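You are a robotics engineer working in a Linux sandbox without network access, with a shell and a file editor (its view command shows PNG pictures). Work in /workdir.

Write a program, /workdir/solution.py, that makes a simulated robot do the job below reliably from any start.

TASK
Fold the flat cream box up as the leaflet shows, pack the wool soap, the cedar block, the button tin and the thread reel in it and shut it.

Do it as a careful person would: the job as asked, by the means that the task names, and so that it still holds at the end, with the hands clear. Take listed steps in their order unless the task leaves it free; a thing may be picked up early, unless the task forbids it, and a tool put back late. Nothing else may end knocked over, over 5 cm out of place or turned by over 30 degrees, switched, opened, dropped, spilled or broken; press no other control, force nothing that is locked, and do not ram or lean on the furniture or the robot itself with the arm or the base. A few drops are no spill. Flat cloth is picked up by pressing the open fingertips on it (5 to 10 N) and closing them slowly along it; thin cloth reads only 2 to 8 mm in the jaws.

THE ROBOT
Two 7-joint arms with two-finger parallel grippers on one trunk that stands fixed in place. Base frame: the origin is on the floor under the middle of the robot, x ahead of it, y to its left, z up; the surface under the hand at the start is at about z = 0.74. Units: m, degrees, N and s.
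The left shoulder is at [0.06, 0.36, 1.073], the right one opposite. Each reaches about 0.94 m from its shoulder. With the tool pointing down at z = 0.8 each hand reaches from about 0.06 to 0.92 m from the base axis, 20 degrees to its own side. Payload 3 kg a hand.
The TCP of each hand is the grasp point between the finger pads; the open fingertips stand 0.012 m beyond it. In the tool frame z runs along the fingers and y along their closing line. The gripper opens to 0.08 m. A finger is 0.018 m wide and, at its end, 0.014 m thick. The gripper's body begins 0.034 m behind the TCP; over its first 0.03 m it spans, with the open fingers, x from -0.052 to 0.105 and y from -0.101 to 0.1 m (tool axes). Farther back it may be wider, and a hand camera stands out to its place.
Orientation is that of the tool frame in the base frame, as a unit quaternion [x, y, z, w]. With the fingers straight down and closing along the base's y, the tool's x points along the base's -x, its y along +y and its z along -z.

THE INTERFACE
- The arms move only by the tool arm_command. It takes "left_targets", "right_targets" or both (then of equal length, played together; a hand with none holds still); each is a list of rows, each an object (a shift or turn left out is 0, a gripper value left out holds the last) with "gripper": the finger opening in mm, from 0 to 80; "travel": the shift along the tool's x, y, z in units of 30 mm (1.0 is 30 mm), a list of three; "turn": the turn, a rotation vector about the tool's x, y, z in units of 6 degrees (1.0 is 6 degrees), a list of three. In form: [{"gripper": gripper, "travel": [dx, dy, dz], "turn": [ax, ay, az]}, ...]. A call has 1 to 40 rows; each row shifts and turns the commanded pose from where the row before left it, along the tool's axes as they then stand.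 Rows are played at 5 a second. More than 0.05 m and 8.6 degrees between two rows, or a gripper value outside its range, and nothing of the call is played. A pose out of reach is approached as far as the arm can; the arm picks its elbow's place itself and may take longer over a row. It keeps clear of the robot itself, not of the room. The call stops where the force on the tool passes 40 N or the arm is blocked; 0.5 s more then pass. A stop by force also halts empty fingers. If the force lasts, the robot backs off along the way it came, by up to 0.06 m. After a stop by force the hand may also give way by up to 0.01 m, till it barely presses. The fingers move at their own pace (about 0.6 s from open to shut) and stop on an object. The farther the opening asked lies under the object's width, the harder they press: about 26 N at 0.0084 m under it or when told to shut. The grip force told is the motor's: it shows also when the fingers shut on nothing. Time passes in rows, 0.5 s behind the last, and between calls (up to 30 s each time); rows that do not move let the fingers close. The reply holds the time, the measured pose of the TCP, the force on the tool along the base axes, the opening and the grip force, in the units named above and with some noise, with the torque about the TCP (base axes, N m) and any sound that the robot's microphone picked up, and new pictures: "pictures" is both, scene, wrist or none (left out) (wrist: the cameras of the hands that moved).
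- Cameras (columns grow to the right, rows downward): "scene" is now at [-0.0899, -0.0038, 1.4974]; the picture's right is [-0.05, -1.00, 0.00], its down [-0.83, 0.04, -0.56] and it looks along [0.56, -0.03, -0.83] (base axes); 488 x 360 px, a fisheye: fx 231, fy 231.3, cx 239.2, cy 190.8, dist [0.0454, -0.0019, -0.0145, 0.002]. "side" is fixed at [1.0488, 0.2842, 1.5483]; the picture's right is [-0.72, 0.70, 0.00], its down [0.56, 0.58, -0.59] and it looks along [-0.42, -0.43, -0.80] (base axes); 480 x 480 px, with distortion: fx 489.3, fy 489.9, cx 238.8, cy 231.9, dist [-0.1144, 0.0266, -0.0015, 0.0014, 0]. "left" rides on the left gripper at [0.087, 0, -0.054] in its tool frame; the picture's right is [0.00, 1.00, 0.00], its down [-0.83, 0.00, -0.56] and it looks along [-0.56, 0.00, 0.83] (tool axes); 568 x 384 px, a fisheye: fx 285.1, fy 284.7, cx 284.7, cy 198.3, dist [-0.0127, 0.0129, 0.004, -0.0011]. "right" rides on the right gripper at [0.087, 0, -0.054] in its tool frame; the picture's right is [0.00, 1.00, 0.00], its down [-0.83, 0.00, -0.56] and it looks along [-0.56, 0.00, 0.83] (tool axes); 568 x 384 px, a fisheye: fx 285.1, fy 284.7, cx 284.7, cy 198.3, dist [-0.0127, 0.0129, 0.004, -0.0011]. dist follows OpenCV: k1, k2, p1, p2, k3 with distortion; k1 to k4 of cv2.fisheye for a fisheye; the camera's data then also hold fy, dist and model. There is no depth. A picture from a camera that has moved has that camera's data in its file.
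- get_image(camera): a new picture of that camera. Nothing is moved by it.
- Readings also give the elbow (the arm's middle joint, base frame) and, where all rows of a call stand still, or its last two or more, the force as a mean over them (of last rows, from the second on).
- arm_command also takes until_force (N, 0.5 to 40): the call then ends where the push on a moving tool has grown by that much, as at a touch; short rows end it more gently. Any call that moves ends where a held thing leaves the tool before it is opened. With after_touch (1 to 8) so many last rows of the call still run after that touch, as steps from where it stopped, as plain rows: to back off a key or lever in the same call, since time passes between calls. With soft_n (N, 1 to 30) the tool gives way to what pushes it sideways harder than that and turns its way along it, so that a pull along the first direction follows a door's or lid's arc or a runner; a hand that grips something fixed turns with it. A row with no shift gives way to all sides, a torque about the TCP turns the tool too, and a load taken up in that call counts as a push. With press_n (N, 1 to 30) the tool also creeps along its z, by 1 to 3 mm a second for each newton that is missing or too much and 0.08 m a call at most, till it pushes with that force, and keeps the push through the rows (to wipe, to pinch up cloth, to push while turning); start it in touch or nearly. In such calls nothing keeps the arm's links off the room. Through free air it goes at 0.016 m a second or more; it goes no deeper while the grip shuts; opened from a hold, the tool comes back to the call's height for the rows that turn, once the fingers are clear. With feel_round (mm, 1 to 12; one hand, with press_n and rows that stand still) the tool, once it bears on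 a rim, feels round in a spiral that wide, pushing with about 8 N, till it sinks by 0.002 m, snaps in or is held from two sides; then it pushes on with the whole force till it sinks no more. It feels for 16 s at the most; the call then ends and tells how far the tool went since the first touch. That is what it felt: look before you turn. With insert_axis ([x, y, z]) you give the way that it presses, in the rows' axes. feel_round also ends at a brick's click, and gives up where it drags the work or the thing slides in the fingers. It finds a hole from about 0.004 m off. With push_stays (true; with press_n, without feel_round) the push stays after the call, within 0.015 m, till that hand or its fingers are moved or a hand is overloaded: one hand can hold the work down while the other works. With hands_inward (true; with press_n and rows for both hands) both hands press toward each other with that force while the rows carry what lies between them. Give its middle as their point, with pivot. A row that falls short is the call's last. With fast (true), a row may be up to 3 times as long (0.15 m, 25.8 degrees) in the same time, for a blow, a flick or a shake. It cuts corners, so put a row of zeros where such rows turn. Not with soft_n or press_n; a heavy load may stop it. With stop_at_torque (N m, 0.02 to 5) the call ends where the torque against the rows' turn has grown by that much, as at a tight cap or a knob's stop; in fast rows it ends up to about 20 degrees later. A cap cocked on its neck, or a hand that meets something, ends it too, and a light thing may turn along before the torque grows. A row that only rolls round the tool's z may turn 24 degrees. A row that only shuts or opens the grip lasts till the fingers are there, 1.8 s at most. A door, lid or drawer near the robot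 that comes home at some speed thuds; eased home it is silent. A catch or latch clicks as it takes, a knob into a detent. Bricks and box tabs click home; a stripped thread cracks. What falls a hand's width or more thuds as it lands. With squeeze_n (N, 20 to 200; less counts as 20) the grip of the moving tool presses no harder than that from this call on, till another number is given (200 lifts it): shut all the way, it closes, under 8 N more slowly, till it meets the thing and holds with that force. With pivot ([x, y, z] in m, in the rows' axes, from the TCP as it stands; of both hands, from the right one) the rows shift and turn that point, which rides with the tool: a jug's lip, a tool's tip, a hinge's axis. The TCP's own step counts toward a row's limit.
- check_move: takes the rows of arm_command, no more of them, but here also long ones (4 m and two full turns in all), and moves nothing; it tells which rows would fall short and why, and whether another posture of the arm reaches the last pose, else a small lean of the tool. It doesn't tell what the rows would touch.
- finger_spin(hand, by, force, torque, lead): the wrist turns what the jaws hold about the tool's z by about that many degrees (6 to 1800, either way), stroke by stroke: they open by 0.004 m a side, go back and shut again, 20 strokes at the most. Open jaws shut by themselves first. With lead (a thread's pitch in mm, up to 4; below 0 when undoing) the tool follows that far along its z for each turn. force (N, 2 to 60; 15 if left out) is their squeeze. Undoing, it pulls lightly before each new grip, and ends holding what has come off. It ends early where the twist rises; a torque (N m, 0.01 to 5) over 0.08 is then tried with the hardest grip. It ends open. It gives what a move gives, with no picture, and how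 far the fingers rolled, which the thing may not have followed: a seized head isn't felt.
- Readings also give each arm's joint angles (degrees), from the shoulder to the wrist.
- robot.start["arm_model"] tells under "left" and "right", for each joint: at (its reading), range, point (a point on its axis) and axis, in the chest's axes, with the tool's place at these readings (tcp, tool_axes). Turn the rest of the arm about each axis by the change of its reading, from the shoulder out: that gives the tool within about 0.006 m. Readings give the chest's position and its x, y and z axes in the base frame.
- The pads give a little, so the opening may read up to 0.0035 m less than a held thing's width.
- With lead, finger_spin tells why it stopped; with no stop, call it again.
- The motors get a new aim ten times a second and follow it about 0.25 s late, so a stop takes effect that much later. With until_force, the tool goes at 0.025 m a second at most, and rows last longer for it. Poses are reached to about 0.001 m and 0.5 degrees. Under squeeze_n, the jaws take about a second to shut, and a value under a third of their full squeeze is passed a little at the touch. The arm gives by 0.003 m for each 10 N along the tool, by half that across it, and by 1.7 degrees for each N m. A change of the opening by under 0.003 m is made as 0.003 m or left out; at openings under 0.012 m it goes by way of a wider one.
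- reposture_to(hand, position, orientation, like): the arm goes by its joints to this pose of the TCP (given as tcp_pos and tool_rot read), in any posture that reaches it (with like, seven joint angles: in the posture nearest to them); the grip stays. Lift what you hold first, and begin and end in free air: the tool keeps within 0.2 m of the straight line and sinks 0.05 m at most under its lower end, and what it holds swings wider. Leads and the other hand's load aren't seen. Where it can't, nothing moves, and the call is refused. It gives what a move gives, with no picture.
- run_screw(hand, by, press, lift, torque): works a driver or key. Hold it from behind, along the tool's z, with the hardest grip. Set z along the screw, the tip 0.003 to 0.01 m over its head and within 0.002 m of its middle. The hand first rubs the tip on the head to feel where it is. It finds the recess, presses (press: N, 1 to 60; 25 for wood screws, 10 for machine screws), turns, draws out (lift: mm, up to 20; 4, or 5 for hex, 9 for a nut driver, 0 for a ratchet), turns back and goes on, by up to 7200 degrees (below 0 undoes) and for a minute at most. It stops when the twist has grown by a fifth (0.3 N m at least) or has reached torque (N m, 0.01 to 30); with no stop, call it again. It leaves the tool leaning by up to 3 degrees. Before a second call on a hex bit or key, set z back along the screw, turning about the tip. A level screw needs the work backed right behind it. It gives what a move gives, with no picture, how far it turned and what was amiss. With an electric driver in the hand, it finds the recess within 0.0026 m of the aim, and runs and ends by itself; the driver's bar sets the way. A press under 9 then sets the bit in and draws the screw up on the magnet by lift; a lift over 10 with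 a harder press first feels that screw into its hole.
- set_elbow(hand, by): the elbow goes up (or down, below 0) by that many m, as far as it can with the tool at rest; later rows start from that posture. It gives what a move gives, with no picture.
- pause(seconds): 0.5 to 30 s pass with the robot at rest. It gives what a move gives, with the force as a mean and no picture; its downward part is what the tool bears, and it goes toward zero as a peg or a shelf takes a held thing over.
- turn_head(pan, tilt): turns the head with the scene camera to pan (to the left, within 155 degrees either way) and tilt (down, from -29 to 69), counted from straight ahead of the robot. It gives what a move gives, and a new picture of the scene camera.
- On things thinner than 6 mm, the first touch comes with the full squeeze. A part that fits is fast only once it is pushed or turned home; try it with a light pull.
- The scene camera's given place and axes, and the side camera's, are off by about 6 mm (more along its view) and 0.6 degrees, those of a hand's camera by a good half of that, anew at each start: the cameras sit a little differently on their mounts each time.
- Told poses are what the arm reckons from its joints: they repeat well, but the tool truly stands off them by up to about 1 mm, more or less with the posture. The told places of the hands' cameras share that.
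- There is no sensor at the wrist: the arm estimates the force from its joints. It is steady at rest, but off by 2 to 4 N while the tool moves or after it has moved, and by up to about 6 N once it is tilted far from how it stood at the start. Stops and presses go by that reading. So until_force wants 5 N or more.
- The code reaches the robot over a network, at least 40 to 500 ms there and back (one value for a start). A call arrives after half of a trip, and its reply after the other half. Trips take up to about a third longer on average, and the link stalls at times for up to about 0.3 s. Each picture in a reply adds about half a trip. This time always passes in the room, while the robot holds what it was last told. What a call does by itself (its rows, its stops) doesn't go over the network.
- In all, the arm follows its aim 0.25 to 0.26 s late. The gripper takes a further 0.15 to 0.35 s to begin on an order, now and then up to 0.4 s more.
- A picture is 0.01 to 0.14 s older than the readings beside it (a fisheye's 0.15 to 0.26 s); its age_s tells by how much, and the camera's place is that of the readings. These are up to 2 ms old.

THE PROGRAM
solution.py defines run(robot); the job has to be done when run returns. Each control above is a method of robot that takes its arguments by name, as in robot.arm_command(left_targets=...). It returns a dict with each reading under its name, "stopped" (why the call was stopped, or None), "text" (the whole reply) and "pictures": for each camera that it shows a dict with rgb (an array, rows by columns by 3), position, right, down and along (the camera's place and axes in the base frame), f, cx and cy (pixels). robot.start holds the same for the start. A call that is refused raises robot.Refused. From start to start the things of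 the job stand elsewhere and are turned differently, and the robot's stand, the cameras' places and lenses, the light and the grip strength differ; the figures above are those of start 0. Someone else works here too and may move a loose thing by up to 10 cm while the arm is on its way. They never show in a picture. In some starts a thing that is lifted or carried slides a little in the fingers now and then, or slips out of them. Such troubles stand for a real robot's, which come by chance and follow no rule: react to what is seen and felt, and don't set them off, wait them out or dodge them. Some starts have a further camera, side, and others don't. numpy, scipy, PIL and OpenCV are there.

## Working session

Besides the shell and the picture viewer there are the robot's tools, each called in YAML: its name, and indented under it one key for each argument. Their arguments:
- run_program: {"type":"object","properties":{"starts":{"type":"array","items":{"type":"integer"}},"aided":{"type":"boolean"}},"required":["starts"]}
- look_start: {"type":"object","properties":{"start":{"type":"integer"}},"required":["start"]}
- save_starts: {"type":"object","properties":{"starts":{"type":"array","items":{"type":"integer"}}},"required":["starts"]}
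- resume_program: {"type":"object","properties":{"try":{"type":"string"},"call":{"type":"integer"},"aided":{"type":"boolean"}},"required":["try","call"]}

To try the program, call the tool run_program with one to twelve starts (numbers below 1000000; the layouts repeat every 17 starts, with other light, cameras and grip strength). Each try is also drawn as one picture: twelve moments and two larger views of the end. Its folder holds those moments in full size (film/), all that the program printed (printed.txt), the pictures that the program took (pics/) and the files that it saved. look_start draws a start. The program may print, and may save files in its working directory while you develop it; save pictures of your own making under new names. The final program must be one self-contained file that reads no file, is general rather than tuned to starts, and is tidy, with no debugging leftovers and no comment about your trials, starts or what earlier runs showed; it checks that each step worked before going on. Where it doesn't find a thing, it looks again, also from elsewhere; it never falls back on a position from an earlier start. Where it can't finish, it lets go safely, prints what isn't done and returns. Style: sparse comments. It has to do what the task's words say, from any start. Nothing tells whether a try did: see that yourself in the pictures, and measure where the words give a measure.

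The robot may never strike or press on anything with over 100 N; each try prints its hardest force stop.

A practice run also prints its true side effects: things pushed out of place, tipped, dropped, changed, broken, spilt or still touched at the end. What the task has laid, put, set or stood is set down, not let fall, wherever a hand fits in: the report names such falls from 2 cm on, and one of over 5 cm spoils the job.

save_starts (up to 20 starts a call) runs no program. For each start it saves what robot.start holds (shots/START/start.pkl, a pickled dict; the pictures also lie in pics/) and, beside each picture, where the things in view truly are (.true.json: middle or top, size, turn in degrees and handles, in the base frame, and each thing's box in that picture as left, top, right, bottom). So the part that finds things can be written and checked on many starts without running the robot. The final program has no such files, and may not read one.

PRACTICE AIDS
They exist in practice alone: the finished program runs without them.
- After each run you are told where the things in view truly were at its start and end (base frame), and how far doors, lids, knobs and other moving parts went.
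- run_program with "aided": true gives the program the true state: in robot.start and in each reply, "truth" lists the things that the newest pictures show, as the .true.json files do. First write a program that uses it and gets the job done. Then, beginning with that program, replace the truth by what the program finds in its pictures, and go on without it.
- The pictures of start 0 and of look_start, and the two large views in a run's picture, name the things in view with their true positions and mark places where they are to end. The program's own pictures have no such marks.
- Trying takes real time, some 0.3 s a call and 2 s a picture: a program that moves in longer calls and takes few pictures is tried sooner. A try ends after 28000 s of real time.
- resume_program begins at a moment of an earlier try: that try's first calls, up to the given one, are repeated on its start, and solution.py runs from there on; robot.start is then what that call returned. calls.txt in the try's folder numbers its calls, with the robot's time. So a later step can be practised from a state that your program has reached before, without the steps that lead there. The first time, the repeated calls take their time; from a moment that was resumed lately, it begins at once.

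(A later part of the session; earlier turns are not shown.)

resume_program:
  try: "062_start0"
  call: 60
  aided: true

```text
start 0: the program ran to its end; ended at 199 s after 25 calls; force stops 0; side effects: care box front is still touched; care box inner is still touched; picture: runs/063_start0/film.png
truly, at the start (base frame, m): flat cream box middle [0.593, -0.021, 0.741], turned -175.0 degrees; wool soap middle [0.826, 0.025, 0.749], turned -48.0 degrees; flat cream box inside top [0.593, -0.022, 0.743], turned -175.0 degrees; cedar block middle [0.783, -0.215, 0.749], turned -140.0 degrees; button tin middle [0.395, -0.03, 0.749], turned 49.0 degrees; thread reel middle [0.446, -0.148, 0.75], turned 32.0 degrees; flat cream box right lid wing middle [0.518, -0.198, 0.741], turned to 0.0 degrees (shut 90.0, open 0.0); flat cream box lid flap middle [0.615, -0.264, 0.741], turned to 0.0 degrees (shut 90.0, open 0.0); box leaflet middle [0.661, -0.431, 0.873], turned -180.0 degrees; flat cream box lid middle [0.608, -0.187, 0.741], turned to -0.0 degrees (shut 90.0, open 0.0); flat cream box right back ear middle [0.501, -0.115, 0.741], turned to 0.0 degrees (shut 90.0, open 0.0); flat cream box back wall middle [0.601, -0.107, 0.741], turned to -0.0 degrees (shut 90.0, open 0.0); flat cream box inner wall middle [0.581, 0.11, 0.741], turned to 0.0 degrees (shut 90.0, open 0.0); flat cream box left lid wing middle [0.7, -0.182, 0.741], turned to 0.0 degrees (shut 90.0, open 0.0); flat cream box right side middle [0.492, -0.03, 0.741], turned to 0.0 degrees (shut 90.0, open 0.0); flat cream box wall top middle [0.583, 0.088, 0.741], turned to -0.0 degrees (shut 90.0, open 0.0)
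truly, at the end (base frame, m): flat cream box middle [0.597, -0.006, 0.777], turned -174.0 degrees; wool soap middle [0.826, 0.025, 0.749], turned -48.0 degrees; flat cream box inside top [0.597, -0.008, 0.778], turned -174.0 degrees; cedar block middle [0.783, -0.215, 0.749], turned -140.0 degrees; button tin middle [0.395, -0.03, 0.749], turned 49.0 degrees; thread reel middle [0.446, -0.148, 0.75], turned 32.0 degrees; flat cream box wall top middle [0.591, 0.052, 0.828], turned to 84.7 degrees (shut 90.0, open 0.0); flat cream box inner wall middle [0.593, 0.035, 0.815], turned to 44.1 degrees (shut 90.0, open 0.0); flat cream box front wall middle [0.59, 0.058, 0.809], turned to 84.3 degrees (shut 90.0, open 0.0); flat cream box left front ear middle [0.648, 0.059, 0.808], turned to 89.1 degrees (shut 90.0, open 0.0); flat cream box right front ear middle [0.534, 0.047, 0.807], turned to 89.2 degrees (shut 90.0, open 0.0); flat cream box lid middle [0.614, -0.17, 0.752], turned to 1.9 degrees (shut 90.0, open 0.0); flat cream box back wall middle [0.605, -0.09, 0.761], turned to 2.4 degrees (shut 90.0, open 0.0); flat cream box right back ear middle [0.545, -0.078, 0.784], turned to 88.4 degrees (shut 90.0, open 0.0); flat cream box left side middle [0.678, -0.001, 0.796], turned to 89.6 degrees (shut 90.0, open 0.0); flat cream box left back ear middle [0.663, -0.066, 0.784], turned to 87.8 degrees (shut 90.0, open 0.0)
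truly, parts that move: flat cream box right lid wing turns from 90 (shut) to 0 (open) degrees: 0 at the start, 0 to 0 on the way, 0 at the end; flat cream box lid flap turns from 90 (shut) to 0 (open) degrees: 0 at the start, 0 to 0 on the way, 0 at the end; flat cream box lid turns from 90 (shut) to 0 (open) degrees: -0 at the start, -0 to 1.9 on the way, 1.9 at the end; flat cream box right back ear turns from 90 (shut) to 0 (open) degrees: 0 at the start, -51.6 to 156.1 on the way, 88.4 at the end; flat cream box back wall turns from 90 (shut) to 0 (open) degrees: -0 at the start, -0 to 2.4 on the way, 2.4 at the end; flat cream box inner wall turns from 90 (shut) to 0 (open) degrees: 0 at the start, -0.2 to 58.4 on the way, 44.1 at the end; flat cream box left lid wing turns from 90 (shut) to 0 (open) degrees: 0 at the start, 0 to 0.1 on the way, 0.1 at the end; flat cream box right side turns from 90 (shut) to 0 (open) degrees: 0 at the start, 0 to 152.3 on the way, 90.4 at the end
```

```bash
cd /workdir; dev/lgs 260 | grep -v '^hold' | sed 's/t=[0-9.]* l\[[^]]*\]//; s/[LR]be=[0-9.]*, //g'
```

```text
== 063_start0
touch 2.9 [-147.8    0.2] ff=0  F=[ 3.2 -9.8  4.1] H=[20.] g=42.3  | 0.598, -0.021 -174.0, Lside=87.3, Rfe=88.8, Rside=90.4
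lifted [-124.5   56. ] ff=0  F=[0.8 1.1 1.1] H=[21.] g=44.1  | 0.598, -0.021 -174.0, Lside=87.3, Rfe=88.8, Rside=90.4, front=4.3, top=-0.6
rest [-156.    12.6] ff=0  F=[1.4 0.4 1.1] H=[21.] g=44.1  | 0.598, -0.021 -174.0, Lside=87.3, Rfe=88.8, Rside=90.4, front=4.3, top=-0.6
again [-139.7   30.9] ff=0  F=[ 1.1 -2.2 -1.7] H=[21.] g=43.4  | 0.598, -0.021 -174.0, Lside=87.3, Rfe=88.8, Rside=90.4, front=19.9, inner=5.3, top=6.4
bent [-104.8   56.2] ff=0  F=[ 2.2 -4.5 -0.4] H=[21.] g=43.4  | 0.599, -0.021 -174.0, Lfe=88.5, Lside=87.3, Rfe=88.8, Rside=90.4, front=25.9, inner=14.0, top=47.6
over [-45.   63.3] ff=0  F=[-0.2 -1.8  4.3] H=[20.] g=44.1  | 0.599, -0.021 -174.0, Lfe=88.5, Lside=87.3, Rfe=88.8, Rside=90.4, front=75.7, inner=10.4, top=58.6
alone [-44.7  63.2] ff=0  F=[ 0.8 -1.1  4.6] g=44.1  | 0.599, -0.021 -174.0, Lfe=88.5, Rfe=88.8, Rside=90.4, front=75.9, inner=9.8, top=59.1
(78, 72, 12)[-39.5  54.4] [-38.4  56. ] ff=0  F=[ 1.1 -0.7  4.4] g=44.1  | 0.599, -0.021 -174.0, Lfe=88.4, Rfe=88.8, Rside=90.4, front=78.2, inner=9.9, top=70.2
(80, 80, 14)[-36.   47.4] [-34.3  48.8] ff=0  F=[ 2.3 -0.9  4.4] g=38.1  | 0.599, -0.022 -174.0, Lfe=88.4, Rfe=88.9, Rside=90.4, front=79.9, inner=10.1, top=80.4
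(82, 84, 20)[-34.   41.8] [-32.6  43. ] ff=0  F=[ 1.2 -0.1  4.6] g=35.0  | 0.599, -0.022 -174.0, Lfe=89.6, Rfe=89.0, Rside=90.4, front=81.1, inner=9.9, top=88.3
(83, 86, 30)[-33.8  37.6] [-32.2  39.7] ff=0  F=[ 0.9 -0.4  6. ] g=35.0  | 0.599, -0.022 -174.0, Lfe=89.4, Rfe=89.0, Rside=90.4, front=81.3, inner=9.7, top=95.5
(84, 88, 40)[-34.5  33.5] [-33.   39.2] ff=0  F=[ 3.1 -1.8 11.5] g=30.4  | 0.599, -0.021 -174.0, Lfe=89.9, Lside=90.0, Rfe=89.7, front=81.6, inner=12.6, top=94.7
(86, 88, 50)[-35.1  30.2] [-31.8  37.6] ff=0  F=[ 4.1 -0.5 12.1] g=26.2  | 0.599, -0.021 -174.0, Lfe=90.4, Lside=90.1, Rfe=90.7, Rside=90.5, front=82.4, inner=19.2, top=92.5
(88, 89, 62)[-37.1  26.8] [-32.7  34. ] ff=8  F=[ 1.4  0.3 13.5] g=24.1  | 0.6, -0.02 -174.0, Lfe=90.3, Lside=90.2, Rfe=90.7, Rside=90.5, front=84.0, inner=36.2, top=87.4
(89, 90, 74)[-40.3  24.4] [-36.8  31.4] ff=5  F=[ 2.5 -2.1 15. ] g=17.1  | 0.6, -0.02 -174.0, Lfe=90.0, Lside=90.0, Rfe=89.5, Rside=90.5, front=88.6, inner=41.1, top=98.4
(-56, 20, 11) [-39.1  28.5] ff=8  F=[ 2.3 -0.5 14.2] g=14.3  | 0.6, -0.02 -174.0, Lfe=89.5, Lside=90.1, Rfe=89.5, Rside=90.5, front=89.1, inner=57.4, top=98.1
(-57.5, 20, 7) [-39.2  28.3] ff=26  F=[ 5.  -3.1 15.3] g=14.0  | 0.6, -0.02 -174.0, Lfe=89.5, Lside=90.1, Rfe=89.5, Rside=90.5, front=89.2, inner=58.3, top=97.4
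(-59, 20, 3) [-39.2  28.3] ff=26  F=[ 4.8 -3.2 15.6] g=14.0  | 0.6, -0.02 -174.0, Lfe=89.5, Lside=90.1, Rfe=89.5, Rside=90.5, front=89.2, inner=58.4, top=97.3
left [-33.9  69.6] ff=2  F=[ 2.1 -0.1  0.1] g=30.8  | 0.597, -0.006, 0.777] -174.0 t11, Lfe=89.1, Lside=89.6, Rfe=89.2, back=2.4, front=84.4, inner=44.3, lid=1.9, top=84.7
 | 0.597, -0.006, 0.777] -174.0 t11, Lfe=89.1, Lside=89.6, Rfe=89.2, back=2.4, front=84.3, inner=44.1, lid=1.9, top=84.7
```

```bash
cd /workdir; ls; ls dev; cat dev/mk dev/lg dev/lgs; cat dev/lib1.py
```

```text
__pycache__
dev
pics
runs
shots
solution.py
start0
view
cam.py
e1.py
e2.py
e3.py
e4.py
e5.py
e6.py
f1.py
f2.py
f3.py
f4.py
f5.py
g_core.py
g_fold.py
g_front.py
g_one.py
lay.py
layouts.py
lg
lgs
lib0.py
lib1.py
m.py
m2.py
m3.py
mk
mont.py
old_core.py
old_one.py
x1.py
x2.py
#!/bin/bash
cd /workdir/dev; cat "$@" > ../solution.py; python3 -m py_compile ../solution.py
#!/bin/bash
d=${1:-$(ls -dt /workdir/runs/*|head -1)}
cat $d/log.txt | sed -e 's/H=\[\] //; s/box=\[//; s/, 0.74[0-9]\]//; s/ t0//' | cut -c1-${2:-220}
#!/bin/bash
n=$(ls /workdir/runs | tail -1 | cut -d_ -f1)
for d in $(ls -dv /workdir/runs/${2:-$n}_*); do echo "== $(basename $d)"; /workdir/dev/lg $d ${1:-150}; done
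import re, numpy as np, cv2, json, pickle, builtins
from scipy.spatial.transform import Rotation as Rot
np.set_printoptions(precision=4, suppress=True)
def print(*a,**k):
    with open('log.txt','a') as f: builtins.print(*a,file=f,**k)
X,Y,Z=np.eye(3)
def unit(v):
    v=np.asarray(v,float); return v/np.linalg.norm(v)
def rot(axis,deg): return Rot.from_rotvec(unit(axis)*np.radians(deg)).as_matrix()
def V(*a): return np.array(a,float)/1000
def lean(d,deg): return rot(np.cross(Z,d),deg)
def upright(cam): 
    cam=unit(cam); return np.column_stack([cam,np.cross(-Z,cam),-Z])
DOWN=upright(-X)
CAM_P=np.array([0.087,0,-0.054]); CAM_R=np.column_stack([[0,1,0],[-0.8264,0,-0.5631],[-0.5631,0,0.8264]])
KP=np.array([4500,4500,3500,3500,2000,2000,2000.])
HANDS=('left','right')
def line(a,b,step=0.04,ang=8):
    rv=Rot.from_matrix(a[1].T@b[1]).as_rotvec()
    n=max(1,int(np.ceil(max(np.linalg.norm(b[0]-a[0])/step,np.degrees(np.linalg.norm(rv))/ang))))
    return [(a[0]+(b[0]-a[0])*k/n,a[1]@Rot.from_rotvec(rv*k/n).as_matrix())+(tuple(b[2:]) if k==1 else ()) for k in range(1,n+1)]
def grip(pose,g): return pose[0],pose[1],g
class Abort(Exception): pass
def hand_boxes(g):
    a=g/2
    B=[(-9,9,a,a+12,-6,12),(-10.5,10.5,a+4,a+26,-34,-6),(-9,9,-a-12,-a,-6,12),(-10.5,10.5,-a-26,-a-4,-34,-6),
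       (-21,21,-100,100,-55,-34),(-31,31,-104,104,-100,-55),(-52,-28,-17,17,-83,-45),(66,109,-17,17,-92,-50),(25,75,-6,6,-95,-68),
       (-42,42,-42,42,-290,-107),(-30,30,-95,95,-160,-107)]
    return np.array(B,float).reshape(-1,3,2)/1000
def hand_points(g):
    out=[]
    for b in hand_boxes(g):
        out.append(np.stack(np.meshgrid(*[np.linspace(lo,hi,max(2,int((hi-lo)/0.012)+1)) for lo,hi in b]),-1).reshape(-1,3))
    return np.vstack(out)
def hand_gap(A,ga,B,gb):
    best=1
    for (P,gp),(Q,gq) in (((A,ga),(B,gb)),((B,gb),(A,ga))):
        pts=(hand_points(gp)@P[1].T+P[0]-Q[0])@Q[1]; bx=hand_boxes(gq)
        d=np.maximum(bx[None,:,:,0]-pts[:,None],pts[:,None]-bx[None,:,:,1])
        best=min(best,(np.linalg.norm(np.maximum(d,0),axis=2)+np.minimum(d.max(2),0)).min())
    return best*1000
class Bot:
    def clear(s,paths,g):
        n=len(next(iter(paths.values()))); gs={h:g.get(h) if g.get(h) is not None else s.rep[h+'_opening']*1000 for h in HANDS}; m=[]
        for i in sorted(set(range(0,n,2))|{n-1}):
            P={h:paths[h][i] if h in paths else s.meas(h) for h in HANDS}
            if np.linalg.norm(P['left'][0]-P['right'][0])<0.26: m.append((round(hand_gap(P['left'],gs['left'],P['right'],gs['right'])),i))
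        if m and min(m)[0]<12:
            print('   gap',min(m),'of',n)
            if min(m)[0]<0: raise Abort()
    def __init__(s,robot):
        s.r=robot; s.rep=robot.start; s.aim={h:s.meas(h) for h in HANDS}
    def meas(s,h):
        return np.array(s.rep[h+'_tcp_pos']),Rot.from_quat(s.rep[h+'_tool_rot']).as_matrix()
    def sync(s,h): s.aim[h]=s.meas(h)
    def rows(s,start,poses,g=None):
        p,R=start; out=[]
        for q,Q,*w in poses:
            out.append({'travel':(R.T@(q-p)/0.03).tolist(),'turn':(np.degrees(Rot.from_matrix(R.T@Q).as_rotvec())/6).tolist()}); p,R=q,Q
            if w and w[0] is not None: out[-1]['gripper']=float(np.clip(w[0],0,80))
        if g is not None: out[0]['gripper']=float(g)
        return out
    def path(s,h,way,step=0.04,ang=8):
        out=[]; a=s.aim[h]
        for w in way: out+=line(a,w,step,ang); a=w
        return out
    def play(s,paths,g={},**kw):
        n=max(len(v) for v in paths.values())
        paths={h:v+[v[-1]]*(n-len(v)) for h,v in paths.items()}
        for i in range(0,n,40):
            s.clear({h:v[i:i+40] for h,v in paths.items()},g)
            args={h+'_targets':s.rows(s.aim[h],v[i:i+40],g.get(h) if i==0 else None) for h,v in paths.items()}
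            s.rep=rep=s.r.arm_command(**args,**kw)
            for h,v in paths.items(): s.aim[h]=v[i:i+40][-1][:2]
            short=[l for l in rep['text'].split('\n') if 'out of reach' in l]
            if rep['stopped'] or short:
                print('STOP',(rep['stopped'] or '')[:400],short)
                for h in paths: s.sync(h)
                if 'until_force' not in kw: raise Abort()
                break
        return rep
    def go(s,h,*way,g=None,step=0.04,ang=8,**kw):
        return s.play({h:s.path(h,way,step,ang)},{h:g},**kw)
    def short(s,ways):
        n=max(map(len,ways.values()))
        text=s.r.check_move(**{h+'_targets':s.rows(s.aim[h],w+w[-1:]*(n-len(w))) for h,w in ways.items()})['text']
        return max([float(a)*1000+float(b)*2 for a,b in re.findall(r'short by ([0-9.]+) m and ([0-9.]+) deg',text)],default=0)
    def give(s,h): return s.meas(h)[0]-s.aim[h][0]
    def jac(s,h):
        m=ARM[h]
        q=np.array(s.rep[h+'_joint angles']); R=np.eye(3); t=np.zeros(3); ax=[]; pt=[]
        for a,p,d in zip(m['axis'],m['point'],q-np.array(m['at'])):
            a,p=R@np.array(a),R@np.array(p)+t; ax.append(a); pt.append(p)
            S=rot(a,d); R,t=S@R,S@(t-p)+p
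        tcp=R@np.array(m['tcp'])+t
        return np.array([np.r_[np.cross(a,tcp-p),a] for a,p in zip(ax,pt)]).T
    def loaded(s,h,pose,F,at=None):
        p,R=pose[:2]
        J=s.jac(h); T=np.zeros(3) if at is None else np.cross(at-p,F)
        d=J@(J.T@np.r_[F,T]/KP)
        d[:3]+=R@(np.array([1.5e-4,1.5e-4,3e-4])*(R.T@F)); d[3:]+=np.radians(1.7)*T
        return p-d[:3],Rot.from_rotvec(-d[3:]).as_matrix()@R
def cam_pose(pos,along,right):
    a=unit(along); r=unit(np.asarray(right,float)-np.dot(right,a)*a)
    R=np.column_stack([r,np.cross(a,r),a])@CAM_R.T
    return np.asarray(pos)-R@CAM_P,R
def up(pose,d): return pose[0]+d*Z,pose[1]
class Box:
    def __init__(s,rep): s.set(rep)
    def set(s,rep):
        T={t['name']:t for t in rep['truth']}
        t=T['flat cream box']; s.B=rot(Z,t['yaw']); s.o=np.array([t['centre'][0],t['centre'][1],0.7402])
    def w(s,p): return s.o+s.B@p
    def pose(s,p,R,pt): return s.w(p-R@pt),s.B@R
def show(rep,tag=''):
    s=[]
    for t in rep.get('truth',[]):
        n=t['name'].replace('flat cream box','').strip()
        n=n.replace('right ','R').replace('left ','L').replace('front ear','fe').replace('back ear','be').replace('lid wing','wing').replace(' wall','').replace('wall ','').replace('lid flap','flap')
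        if 'now' in t:
            if abs(t['now'])>0.5: s.append(f"{n}={t['now']:.1f}")
        elif n=='': s.insert(0,f"box={t['centre']} {t['yaw']} t{t['tilt']}")
    print(tag,'|',', '.join(s[:1]+sorted(s[1:])))
def snd(rep):
    return [l[:150] for l in rep['text'].split('\n') if not l.startswith(('left_','right_','clock','chest','head','left joints','right joints','stops so'))]
def st(b,h,tag=''):
    r=b.rep; p,R=b.meas(h)
    print(tag,h[0],'t',r['clock'],'err',np.round((p-b.aim[h][0])*1000,1),np.round(np.degrees(Rot.from_matrix(R@b.aim[h][1].T).as_rotvec()),1),'F',r[h+'_force'],'g',r[h+'_opening'],r[h+'_finger_force'],snd(r) or '')
ARM={'left': {'at': [6.88, 8.25, 5.47, 110.44, -0.9, 61.35, 12.72], 'range': [[-164.0, 164.0], [-99.0, 99.0], [-164.0, 164.0], [6.0, 174.0], [-164.0, 164.0], [-33.0, 179.0], [-209.0, 119.0]], 'point': [[0.06, 0.36, 0.0], [0.06, 0.36, 0.0], [0.105, 0.3546, 0.3127], [0.1848, 0.337, 0.3009], [0.5524, 0.2554, 0.1892], [0.5524, 0.2554, 0.1892], [0.6382, 0.236, 0.0822]], 'axis': [[0.0, 0.0, -1.0], [0.1198, 0.9928, 0.0], [-0.1425, 0.0172, -0.9896], [0.2129, 0.977, -0.0137], [-0.856, 0.1933, 0.4795], [0.2203, 0.9754, 0.0], [0.0, 0.0, 1.0]], 'slides': [False, False, False, False, False, False, False], 'tcp': [0.6382, 0.236, -0.0178], 'tool_axes': [[-1.0, 0.0001, 0.0], [0.0001, 1.0, 0.0], [0.0, 0.0, -1.0]]}, 'right': {'at': [5.24, -15.75, 4.75, 151.3, 1.81, 44.42, 8.6], 'range': [[-164.0, 164.0], [-99.0, 99.0], [-164.0, 164.0], [6.0, 174.0], [-164.0, 164.0], [-33.0, 179.0], [-209.0, 119.0]], 'point': [[0.06, -0.36, 0.0], [0.06, -0.36, 0.0], [-0.0254, -0.3678, 0.3041], [0.0528, -0.3538, 0.3265], [0.3764, -0.3028, 0.1098], [0.3764, -0.3028, 0.1098], [0.4634, -0.2897, 0.0028]], 'axis': [[0.0, 0.0, 1.0], [-0.0914, 0.9958, 0.0], [-0.2702, -0.0248, 0.9625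], [-0.1704, 0.9851, -0.0225], [0.6921, 0.1035, -0.7144], [-0.1481, 0.989, -0.0003], [-0.0001, -0.0003, -1.0]], 'slides': [False, False, False, False, False, False, False], 'tcp': [0.4634, -0.2898, -0.0972], 'tool_axes': [[-1.0, 0.0015, 0.0001], [0.0015, 1.0, -0.0003], [-0.0001, -0.0003, -1.0]]}}
```

```bash
cd /workdir; cat dev/g_core.py dev/g_fold.py dev/g_front.py dev/m.py dev/m3.py
```

```text
def truth_angles(rep):
    return {t['name'][15:]:t['now'] for t in rep.get('truth',[]) if 'now' in t}
def cs(deg): return np.cos(np.radians(deg)),np.sin(np.radians(deg))
class Job:
    def __init__(s,robot):
        s.b=Bot(robot); s.box=Box(robot.start); s.held={}; s.ang={}
        s.F,s.K=HANDS if (s.box.B@Y)[1]<0 else HANDS[::-1]
        s.side={s.F:-Y,s.K:Y}
    def log(s,h,tag):
        b=s.b; p,R=b.meas(h); q=s.box.B.T@(p+R@V(0,0,12)-s.box.o)*1000
        show(b.rep,f"{tag} t={b.rep['clock']} {h[0]}{np.round(q,1)} F={np.round(s.box.B.T@b.rep[h+'_force'],1)} H={np.round([np.linalg.norm(b.rep[k+'_force']) for k in s.held])} g={b.rep[h+'_opening']*1000:.1f} {snd(b.rep) or ''}")
    def look(s,pic='both'):
        h=s.F; s.b.go(h,s.b.aim[h],pictures=pic); s.box.set(s.b.rep); s.ang.update(truth_angles(s.b.rep))
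    def angle(s,name):
        for cam in (None,'scene','side','left','right'):
            try: rep=s.b.rep if cam is None else s.b.r.get_image(camera=cam)
            except s.b.r.Refused: continue
            s.ang.update(truth_angles(rep))
            if name in truth_angles(rep): break
        else: print('not seen',name)
        return s.ang.get(name,0)
    def park(s,h,d=140,z=100):
        b=s.b; p,R=b.aim[h]; q=s.box.B.T@(p-s.box.o)*1000
        k=s.side[h][1]; top=(s.box.w(V(q[0],q[1]+6*k,max(q[2],70))),R)
        return [top,(s.box.w(V(q[0]*0.5,k*max(k*q[1],d),z)),R)]
    def enter(s,h,P,g,d=0.1):
        side=s.box.B@s.side[h]
        s.b.go(h,(P[0]+d*side+0.09*Z,P[1]),up(P,0.06),up(P,0.012),g=g)
    def hold(s,h,x,y,tilt=20,g=80,N=26,d=0.1,side=np.zeros(3)):
        b=s.b; cam=s.side[h]
        P=s.box.pose(V(x,y,3),lean(cam,tilt)@upright(cam),V(8,0,12))
        s.enter(h,P,g,d)
        b.go(h,b.loaded(h,P,N*Z),b.loaded(h,P,N*Z+s.box.B@side),step=0.005); s.log(h,'hold'); s.held[h]=P
    def unhold(s,h,away=True):
        b=s.b; P=s.held.pop(h)
        b.go(h,up(P,0.003),up(P,0.06),step=0.02)
        if away: b.go(h,*s.park(h))
    def withdraw(s):
        b=s.b
        if s.held:
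            b.play({h:b.path(h,[up(P,0.003)],0.005) for h,P in s.held.items()}); s.held={}
        b.play({h:b.path(h,s.park(h)) for h in HANDS})
    def ear(s,h,sx,sy,top=155,dwell=3):
        b,box=s.b,s.box
        c,n=cs(s.ang.get(('right' if sx>0 else 'left')+' side',84))
        w=sx*c*X+n*Z; inward=-sx*n*X+c*Z
        R=lean(sy*Y,10)@upright(sy*Y)
        def pose(psi,gap=0,z=None):
            z=np.interp(psi,[40,115],[8,15]) if z is None else z
            c,n=cs(psi); d=sy*c*Y+n*inward; m=-sy*n*Y+c*inward
            r=np.interp(psi,[-40,0,55,90,150],[24,35,35,28,30])
            p=V(81.3*sx,63*sy,1.5)+(w*14+d*r-m*(1.5+gap+12*abs(m[0])+8.5*abs(m[1])))/1000
            corner=np.array([12*np.clip(m[0]*2,-1,1),8.5*np.clip(m[1]*2,-1,1),0])
            p-=d*(corner@d)/1000; p[2]=z/1000
            return box.pose(p,lean(sx*X,np.interp(psi,[40,80],[9,0.01]))@R,V(0,0,12))
        P=pose(-45,6)
        b.go(h,up(b.aim[h],max(0,P[0][2]+0.05-b.aim[h][0][2])),up(P,0.05),g=0)
        way=[pose(a) for a in np.linspace(-35,top,15)]
        b.go(h,P,*way,*[way[-1]]*(5*dwell),step=0.012); s.log(h,'ear')
        b.go(h,*[pose(a) for a in np.linspace(top,60,5)],pose(60,0,65),pictures='wrist'); s.log(h,'done')
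        box.set(b.rep); s.ang.update(truth_angles(b.rep))
    def straighten(s,h,sx):
        b,box=s.b,s.box; cam=s.side[h]; R=lean(cam,10)@upright(cam); pt=V(8,-12.8*np.sign(upright(cam)[:,1]@X)*sx,12)
        pose=lambda x,z:box.pose(V(x*sx,35*cam[1],z),lean(sx*X,-0.01)@R,pt)
        b.go(h,pose(97,60),pose(97,29),pose(86,29),pose(81,29),pose(81,29),step=0.012); s.log(h,'upright')
        b.go(h,pose(92,29),pose(92,60),step=0.012,pictures='wrist'); s.log(h,'done')
    def ears(s):
        s.hold(s.F,0,-58,tilt=14,g=70,N=20)
        for sx in (1,-1): s.ear(s.K,sx,1)
        s.unhold(s.F); s.look()
        s.hold(s.K,0,130,tilt=12,N=20,d=0.02)
        for sx in (1,-1): s.ear(s.F,sx,-1); s.straighten(s.F,sx)
        s.b.go(s.F,*s.park(s.F)); s.unhold(s.K,False); s.look()
    def ready(s):
        b=s.b
        b.play({h:b.path(h,[s.box.pose(s.side[h]*0.23+0.16*Z,upright(s.side[h]),V(0,0,0))]) for h in HANDS})
def wall_point(th,r):
    c,n=cs(th); return np.array([r*c+1.5*n,1.5+r*n-1.5*c])
class Fold:
    def __init__(s,job,h,name,hinge,out,L,cam,places,leans=(14,20),push=12):
        s.j,s.b,s.box,s.h,s.name,s.hinge,s.out,s.L,s.cam=job,job.b,job.box,h,name,hinge,out,L,cam
        s.places,s.leans,s.push,s.off=places,leans,push,0
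    def frame(s,k,al):
        R0=upright(s.cam)
        return lean(s.out,al)@lean(s.cam,s.leans[k])@R0,V(8,-12.8*np.sign(R0[:,1]@s.out),12)
    def pose(s,k,q,al):
        return s.box.pose(s.hinge+(s.places[k]+s.out*(q[0]+s.off)+Z*q[1])/1000,*s.frame(k,al))
    def tip(s,k):
        p,R=s.b.meas(s.h); q=(s.box.B.T@(p+R@s.frame(k,0)[1]-s.box.o)-s.hinge)*1000
        return np.array([q@s.out-s.off,q[2]])
    def edge(s,k,th,al,F,drop=0,N=0):
        c,n=cs(th); q=wall_point(th,s.L)-drop*np.array(cs(90-al))
        return s.b.loaded(s.h,s.pose(k,q,al),s.box.B@(s.out*c+Z*n)*F+N*Z)
    def keys(s):
        P=s.pose(0,(s.L+8,0),-3)
        return [P,s.pose(0,(s.L+4,22),6),s.pose(1,(s.L+2,20),10),s.pose(1,wall_point(150,0.72*s.L),0)]
    def first(s):
        b,h,L=s.b,s.h,s.L
        P=s.pose(0,(L+4,0),-3); s.j.enter(h,P,0,d=0.04)
        b.go(h,up(P,0.002),b.loaded(h,P,3*Z),step=0.005)
        for F in (7,s.push,s.push,s.push):
            b.go(h,s.edge(0,0,-3,F,N=3),step=0.003); d=s.tip(0)[0]-L; s.off+=d
            if F>7 and d>-0.8: break
        s.j.log(h,'touch %.1f %.1f'%(s.off,d))
        b.go(h,*[s.edge(0,th,np.interp(th,[8,42],[-3,8]),s.push) for th in range(4,47,6)])
        d=b.give(h)@s.box.B@s.out*1000; s.j.log(h,'lifted %.1f'%d)
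        b.go(h,s.pose(0,(L+4,22),5),s.pose(1,(L+6,14),0))
        return d>1
    def second(s,t0,top,dwell):
        b,h,L=s.b,s.h,s.L
        x,z=wall_point(t0,L); d0=min(max(z-1,0),0.36*L)
        P=s.pose(1,(x+6,z-d0),0)
        if np.linalg.norm(P[0]-b.aim[h][0])>0.025: s.j.enter(h,P,0,d=0.04)
        way=[P]
        for th in np.arange(t0,85,7):
            way.append(s.edge(1,th,np.interp(th,[20,45,60,90],[0,10,10,0]),np.interp(th,[35,70],[9,0]),np.interp(th,[45,75],[d0,0.28*L])))
        for th in np.linspace(92,top,int((top-92)/8)+2):
            c,n=cs(th); way.append(b.loaded(h,s.pose(1,wall_point(th,0.72*L),0),s.box.B@(s.out*n-Z*c)*np.interp(th,[92,140],[4,8])))
        b.go(h,*way,step=0.008); b.rep=b.r.pause(seconds=dwell); s.j.log(h,'over %s'%np.round(s.tip(1)-wall_point(top,0.72*L),1))
        b.go(h,*[s.pose(1,wall_point(th,0.72*L),0) for th in np.linspace(top,60,6)],s.pose(1,(L*0.8,55),0),pictures='wrist')
SHOULDER={'left':np.array([0.06,0.36,1.073]),'right':np.array([0.06,-0.36,1.073])}
def leeway(poses):
    wrist={h:P[0]-0.207*P[1][:,2] for h,P in poses.items()}; room=[]
    for h,P in poses.items():
        d=SHOULDER[h]-wrist[h]; z=P[1][:,2]
        room.append(0.712-np.linalg.norm(d-0.088*unit(d-d@z*z)))
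        for k in set(poses)-{h}:
            v=(wrist[k]-wrist[h])[:2]; t=np.clip(v@d[:2]/(d[:2]@d[:2]),0,1)
            room.append(np.linalg.norm(v-t*d[:2])-0.16)
    return min(room)
def stance(s,h,x,y,tilt):
    return s.box.pose(V(x,y,3),lean(s.side[h],tilt)@upright(s.side[h]),V(8,0,12))
def fold_panel(s,options,top,goal,dwell=10):
    b=s.b
    room=[min(leeway({f.h:P,H:stance(s,H,x,y,21)}) for P in f.keys()) for f,H,x,y in options]
    options=[options[i] for i in np.argsort(room)[::-1]]; print('room',np.round(room,3))
    t0=0
    for attempt in range(6):
        f,H,x,y=options[0]
        try:
            if H not in s.held: s.hold(H,x,y,tilt=21,d=0.04,N=27,side=-4.5*f.out)
            if t0>9 or f.first(): f.second(t0 if t0>9 else 17,top,dwell)
            else: b.go(f.h,up(b.aim[f.h],0.045),pictures='wrist'); f.push+=1
        except Abort:
            if not b.rep['stopped']: options.reverse()
            s.withdraw(); s.look('wrist')
        s.box.set(b.rep); f.off=0; s.log(f.h,'done'); t0=s.angle(f.name)
        if t0>goal: break
    s.withdraw()
    if t0<=goal: raise Abort()
def sides(s,top=160):
    for sx in (1,-1):
        name=('right' if sx>0 else 'left')+' side'
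        fold_panel(s,[(Fold(s,W,name,V(81.3*sx,0,0),sx*X,38.2,s.side[W],(12*s.side[W],42*s.side[W])),H,-14*sx,50*s.side[H][1]) for W,H in (HANDS[::-1],HANDS)],top,82)
def chain(f,t,i,r):
    p=np.array([-66,1.5])
    for a,l in ((f,39.4),(f+t,7),(f+t+i,r)):
        c,n=cs(a); p=p+l*np.array([-c,n])
    return p-1.5*np.array([n,c])
class Front:
    L=81.8; G=44; T=12.8
    def __init__(s,j):
        s.j,s.b,s.box,s.h=j,j.b,j.box,j.F; s.off=0
        s.R0=upright(X*np.sign((s.box.B@X)[0])*-1); s.sg=np.sign(s.R0[1,1])
    def pose(s,y,z,al=0,g=None):
        g=s.G if g is None else g
        return s.box.pose(V(0,y-s.off,z),lean(-Y,al)@s.R0,V(0,(s.T+g/2)*s.sg,12))+(g,)
    def tip(s):
        p,R=s.b.meas(s.h); g=s.b.rep[s.h+'_opening']*1000
        return (s.box.B.T@(p+R@V(0,(s.T+g/2)*s.sg,12)-s.box.o)*1000)[1:]+(s.off,0)
    def edge(s,th,al,F,N=0,drop=0):
        c,n=cs(th); x,z=wall_point(th,s.L)
        return s.b.loaded(s.h,s.pose(-66-x,z-drop,al),s.box.B@(-Y*c+Z*n)*F+N*Z)
    def log(s,t): s.j.log(s.h,t+' %s ff=%.0f'%(np.round(s.tip(),1),s.b.rep[s.h+'_finger_force']))
    def lift(s):
        b,h=s.b,s.h; Fr=7
        P=s.pose(-152,0,-3); s.j.enter(h,P,s.G,d=0.02)
        b.go(h,up(P,0.002),b.loaded(h,P,3*Z),step=0.005)
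        for k in range(3):
            b.go(h,s.edge(0,-3,Fr,N=3),step=0.003); d=-66-s.L-s.tip()[0]; s.off+=d
            if d>-0.8: break
        s.log('touch %.1f'%s.off)
        b.go(h,*[s.edge(th,np.interp(th,[5,40],[-3,10]),np.interp(th,[20,45],[Fr,5])) for th in range(4,45,5)]); s.log('lifted')
        b.go(h,s.pose(-152,40,3),s.pose(-156,12,0),pictures='wrist'); s.log('rest')
    def rise(s):
        b,h=s.b,s.h
        s.box.set(b.rep); A=truth_angles(b.rep); E=chain(A['front wall'],A['wall top'],A['inner wall'],35.6)
        th0=np.degrees(np.arctan2(E[1],-66-E[0])); m=5; r=35.6-m
        b.go(h,s.pose(E[0]-4,E[1]-m,0),*[s.edge(th,0,5,drop=m) for th in np.linspace(th0,27,4)],step=0.008); s.log('again')
        b.go(h,*[s.pose(*(chain(*q,35.6)-(-0.7,m)),0) for q in ((19,24,12),(21,38,12),(25,53,12))],step=0.005); s.log('bent')
        W=[((34,54,12,r),0),((44,55,12,r),3),((54,55,12,r),6),((62,56,12,r),6),((70,58,12,r),5),((75,62,12,r),4)]
        b.go(h,*[s.pose(*chain(*q),al) for q,al in W],step=0.005,pictures='wrist'); s.log('over')
        j=s.j; P=j.held.pop(j.K); b.go(j.K,up(P,0.004),(P[0]+s.box.B@V(0,35,8),P[1]),(P[0]+s.box.B@V(0,70,70),P[1]),step=0.02); s.log('alone')
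    def roll(s):
        b,h=s.b,s.h; r=30.6
        for q,g in [((78,72,12),44),((80,80,14),38),((82,84,20),35),((83,86,30),35),((84,88,40),31),((86,88,50),26),((88,89,62),21),((89,90,74),15)]:
            y,z=chain(*q,r) if sum(q)<=180 else chain(*q,r-s.T)+(s.T,0)
            b.go(h,s.pose(y,z,0,g),step=0.004,pictures='wrist' if q[2] in (20,50,74) else 'none'); s.log(str(q)+str(np.round([y,z],1)))
        for py,z,g in [(-56,20,11),(-57.5,20,7),(-59,20,3)]:
            b.go(h,s.pose(py+s.T,z,0,g),step=0.004); s.log(str((py,z,g)))
        b.go(h,s.pose(-48+s.T,20,0,30)); b.go(h,s.pose(-48+s.T,70,0,30),step=0.01,pictures='both'); s.log('left')
def front(j):
    j.hold(j.K,0,52,tilt=24,g=0,N=24,d=0.02)
    f=Front(j); f.lift(); f.rise(); f.roll()
def run(robot):
    j=Job(robot)
    try:
        j.ready(); sides(j); j.ears()
    except Abort: pass
    show(robot.get_image(camera='side'))
def run(robot):
    j=Job(robot)
    try: front(j)
    except Abort: pass
    show(robot.get_image(camera='side'))
```

```bash
cd /workdir; dev/lg runs/063_start0 260; cat runs/063_start0/calls.txt | tail -40 | cut -c1-150; ls runs/063_start0/pics | tail -20
```

```text
hold t=160.8 r[ 1.2 44.3  6.3] F=[ 3.6  1.4 21. ] g=0.0  | 0.598, -0.021 -174.0, Lbe=87.9, Lfe=88.5, Lside=87.3, Rbe=88.5, Rside=90.4
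touch 2.9 [-147.8    0.2] ff=0 t=167.1 l[   0.2 -184.6    2. ] F=[ 3.2 -9.8  4.1] H=[20.] g=42.3  | 0.598, -0.021 -174.0, Lbe=87.9, Lside=87.3, Rbe=88.5, Rfe=88.8, Rside=90.4
lifted [-124.5   56. ] ff=0 t=169.6 l[   0.  -161.7   50.2] F=[0.8 1.1 1.1] H=[21.] g=44.1  | 0.598, -0.021 -174.0, Lbe=87.9, Lside=87.3, Rbe=88.5, Rfe=88.8, Rside=90.4, front=4.3, top=-0.6
rest [-156.    12.6] ff=0 t=170.6 l[  -1.1 -193.7   12.8] F=[1.4 0.4 1.1] H=[21.] g=44.1  | 0.598, -0.021 -174.0, Lbe=87.9, Lside=87.3, Rbe=88.5, Rfe=88.8, Rside=90.4, front=4.3, top=-0.6
again [-139.7   30.9] ff=0 t=173.1 l[  -0.5 -177.1   31.2] F=[ 1.1 -2.2 -1.7] H=[21.] g=43.4  | 0.598, -0.021 -174.0, Lbe=87.9, Lside=87.3, Rbe=88.5, Rfe=88.8, Rside=90.4, front=19.9, inner=5.3, top=6.4
bent [-104.8   56.2] ff=0 t=175.8 l[  -0.7 -142.2   56.4] F=[ 2.2 -4.5 -0.4] H=[21.] g=43.4  | 0.599, -0.021 -174.0, Lbe=87.9, Lfe=88.5, Lside=87.3, Rbe=88.5, Rfe=88.8, Rside=90.4, front=25.9, inner=14.0, top=47.6
over [-45.   63.3] ff=0 t=179.6 l[ -0.8 -82.6  60.8] F=[-0.2 -1.8  4.3] H=[20.] g=44.1  | 0.599, -0.021 -174.0, Lbe=87.9, Lfe=88.5, Lside=87.3, Rbe=88.5, Rfe=88.8, Rside=90.4, front=75.7, inner=10.4, top=58.6
alone [-44.7  63.2] ff=0 t=181.7 l[ -0.9 -82.3  60.7] F=[ 0.8 -1.1  4.6] g=44.1  | 0.599, -0.021 -174.0, Lbe=87.9, Lfe=88.5, Rbe=88.5, Rfe=88.8, Rside=90.4, front=75.9, inner=9.8, top=59.1
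(78, 72, 12)[-39.5  54.4] [-38.4  56. ] ff=0 t=182.9 l[ -1.  -76.1  56. ] F=[ 1.1 -0.7  4.4] g=44.1  | 0.599, -0.021 -174.0, Lbe=87.9, Lfe=88.4, Rbe=88.5, Rfe=88.8, Rside=90.4, front=78.2, inner=9.9, top=70.2
(80, 80, 14)[-36.   47.4] [-34.3  48.8] ff=0 t=184.2 l[ -1.  -69.   48.8] F=[ 2.3 -0.9  4.4] g=38.1  | 0.599, -0.022 -174.0, Lbe=87.9, Lfe=88.4, Rbe=88.5, Rfe=88.9, Rside=90.4, front=79.9, inner=10.1, top=80.4
(82, 84, 20)[-34.   41.8] [-32.6  43. ] ff=0 t=185.2 l[ -0.9 -65.8  42.9] F=[ 1.2 -0.1  4.6] g=35.0  | 0.599, -0.022 -174.0, Lbe=87.9, Lfe=89.6, Rbe=88.5, Rfe=89.0, Rside=90.4, front=81.1, inner=9.9, top=88.3
(83, 86, 30)[-33.8  37.6] [-32.2  39.7] ff=0 t=186.4 l[ -1.  -65.4  39.6] F=[ 0.9 -0.4  6. ] g=35.0  | 0.599, -0.022 -174.0, Lbe=87.9, Lfe=89.4, Rbe=88.5, Rfe=89.0, Rside=90.4, front=81.3, inner=9.7, top=95.5
(84, 88, 40)[-34.5  33.5] [-33.   39.2] ff=0 t=187.9 l[ -1.3 -63.9  39.1] F=[ 3.1 -1.8 11.5] g=30.4  | 0.599, -0.021 -174.0, Lbe=87.9, Lfe=89.9, Lside=90.0, Rbe=88.5, Rfe=89.7, front=81.6, inner=12.6, top=94.7
(86, 88, 50)[-35.1  30.2] [-31.8  37.6] ff=0 t=189.2 l[ -2.1 -60.6  37.4] F=[ 4.1 -0.5 12.1] g=26.2  | 0.599, -0.021 -174.0, Lfe=90.4, Lside=90.1, Rbe=88.5, Rfe=90.7, Rside=90.5, front=82.4, inner=19.2, top=92.5
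(88, 89, 62)[-37.1  26.8] [-32.7  34. ] ff=8 t=190.6 l[ -2.2 -60.4  33.9] F=[ 1.4  0.3 13.5] g=24.1  | 0.6, -0.02 -174.0, Lfe=90.3, Lside=90.2, Rbe=88.5, Rfe=90.7, Rside=90.5, front=84.0, inner=36.2, top=87.4
(89, 90, 74)[-40.3  24.4] [-36.8  31.4] ff=5 t=191.9 l[ -2.4 -61.1  31.3] F=[ 2.5 -2.1 15. ] g=17.1  | 0.6, -0.02 -174.0, Lfe=90.0, Lside=90.0, Rbe=88.5, Rfe=89.5, Rside=90.5, front=88.6, inner=41.1, top=98.4
(-56, 20, 11) [-39.1  28.5] ff=8 t=193.5 l[ -2.5 -61.9  28.4] F=[ 2.3 -0.5 14.2] g=14.3  | 0.6, -0.02 -174.0, Lfe=89.5, Lside=90.1, Rbe=88.5, Rfe=89.5, Rside=90.5, front=89.1, inner=57.4, top=98.1
(-57.5, 20, 7) [-39.2  28.3] ff=26 t=194.6 l[ -2.5 -61.9  28.3] F=[ 5.  -3.1 15.3] g=14.0  | 0.6, -0.02 -174.0, Lfe=89.5, Lside=90.1, Rbe=88.5, Rfe=89.5, Rside=90.5, front=89.2, inner=58.3, top=97.4
(-59, 20, 3) [-39.2  28.3] ff=26 t=195.4 l[ -2.5 -61.9  28.3] F=[ 4.8 -3.2 15.6] g=14.0  | 0.6, -0.02 -174.0, Lfe=89.5, Lside=90.1, Rbe=88.5, Rfe=89.5, Rside=90.5, front=89.2, inner=58.4, top=97.3
left [-33.9  69.6] ff=2 t=198.4 l[ -1.2 -65.   69.8] F=[ 2.1 -0.1  0.1] g=30.8  | 0.597, -0.006, 0.777] -174.0 t11, Lbe=87.8, Lfe=89.1, Lside=89.6, Rbe=88.4, Rfe=89.2, back=2.4, front=84.4, inner=44.3, lid=1.9, top=84.7
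 | 0.597, -0.006, 0.777] -174.0 t11, Lbe=87.8, Lfe=89.1, Lside=89.6, Rbe=88.4, Rfe=89.2, back=2.4, front=84.3, inner=44.1, lid=1.9, top=84.7
46 116.8 s arm_command
47 118.6 s arm_command
48 121.3 s arm_command
49 129.0 s arm_command
50 131.8 s arm_command
51 135.1 s arm_command
52 136.6 s arm_command
53 138.7 s arm_command
54 146.4 s arm_command
55 148.4 s arm_command
56 151.7 s arm_command
57 153.2 s arm_command
58 154.9 s arm_command
59 156.3 s arm_command
60 157.1 s arm_command
61 158.9 s arm_command
62 160.8 s arm_command
63 164.4 s arm_command
64 165.9 s arm_command
65 167.1 s arm_command
66 169.6 s arm_command
67 170.6 s arm_command
68 173.1 s arm_command
69 175.8 s arm_command
70 179.6 s arm_command
71 181.7 s arm_command
72 182.9 s arm_command
73 184.2 s arm_command
74 185.2 s arm_command
75 186.4 s arm_command
76 187.9 s arm_command
77 189.2 s arm_command
78 190.6 s arm_command
79 191.9 s arm_command
80 193.5 s arm_command
81 194.6 s arm_command
82 195.4 s arm_command
83 196.7 s arm_command
84 198.4 s arm_command
85 198.6 s get_image
082_left.json
082_left.png
082_scene.json
082_scene.png
090_left.json
090_left.png
094_left.json
094_left.png
098_left.json
098_left.png
102_left.json
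102_left.png
104_left.json
104_left.png
110_left.json
110_left.png
110_scene.json
110_scene.png
111_side.json
111_side.png
```

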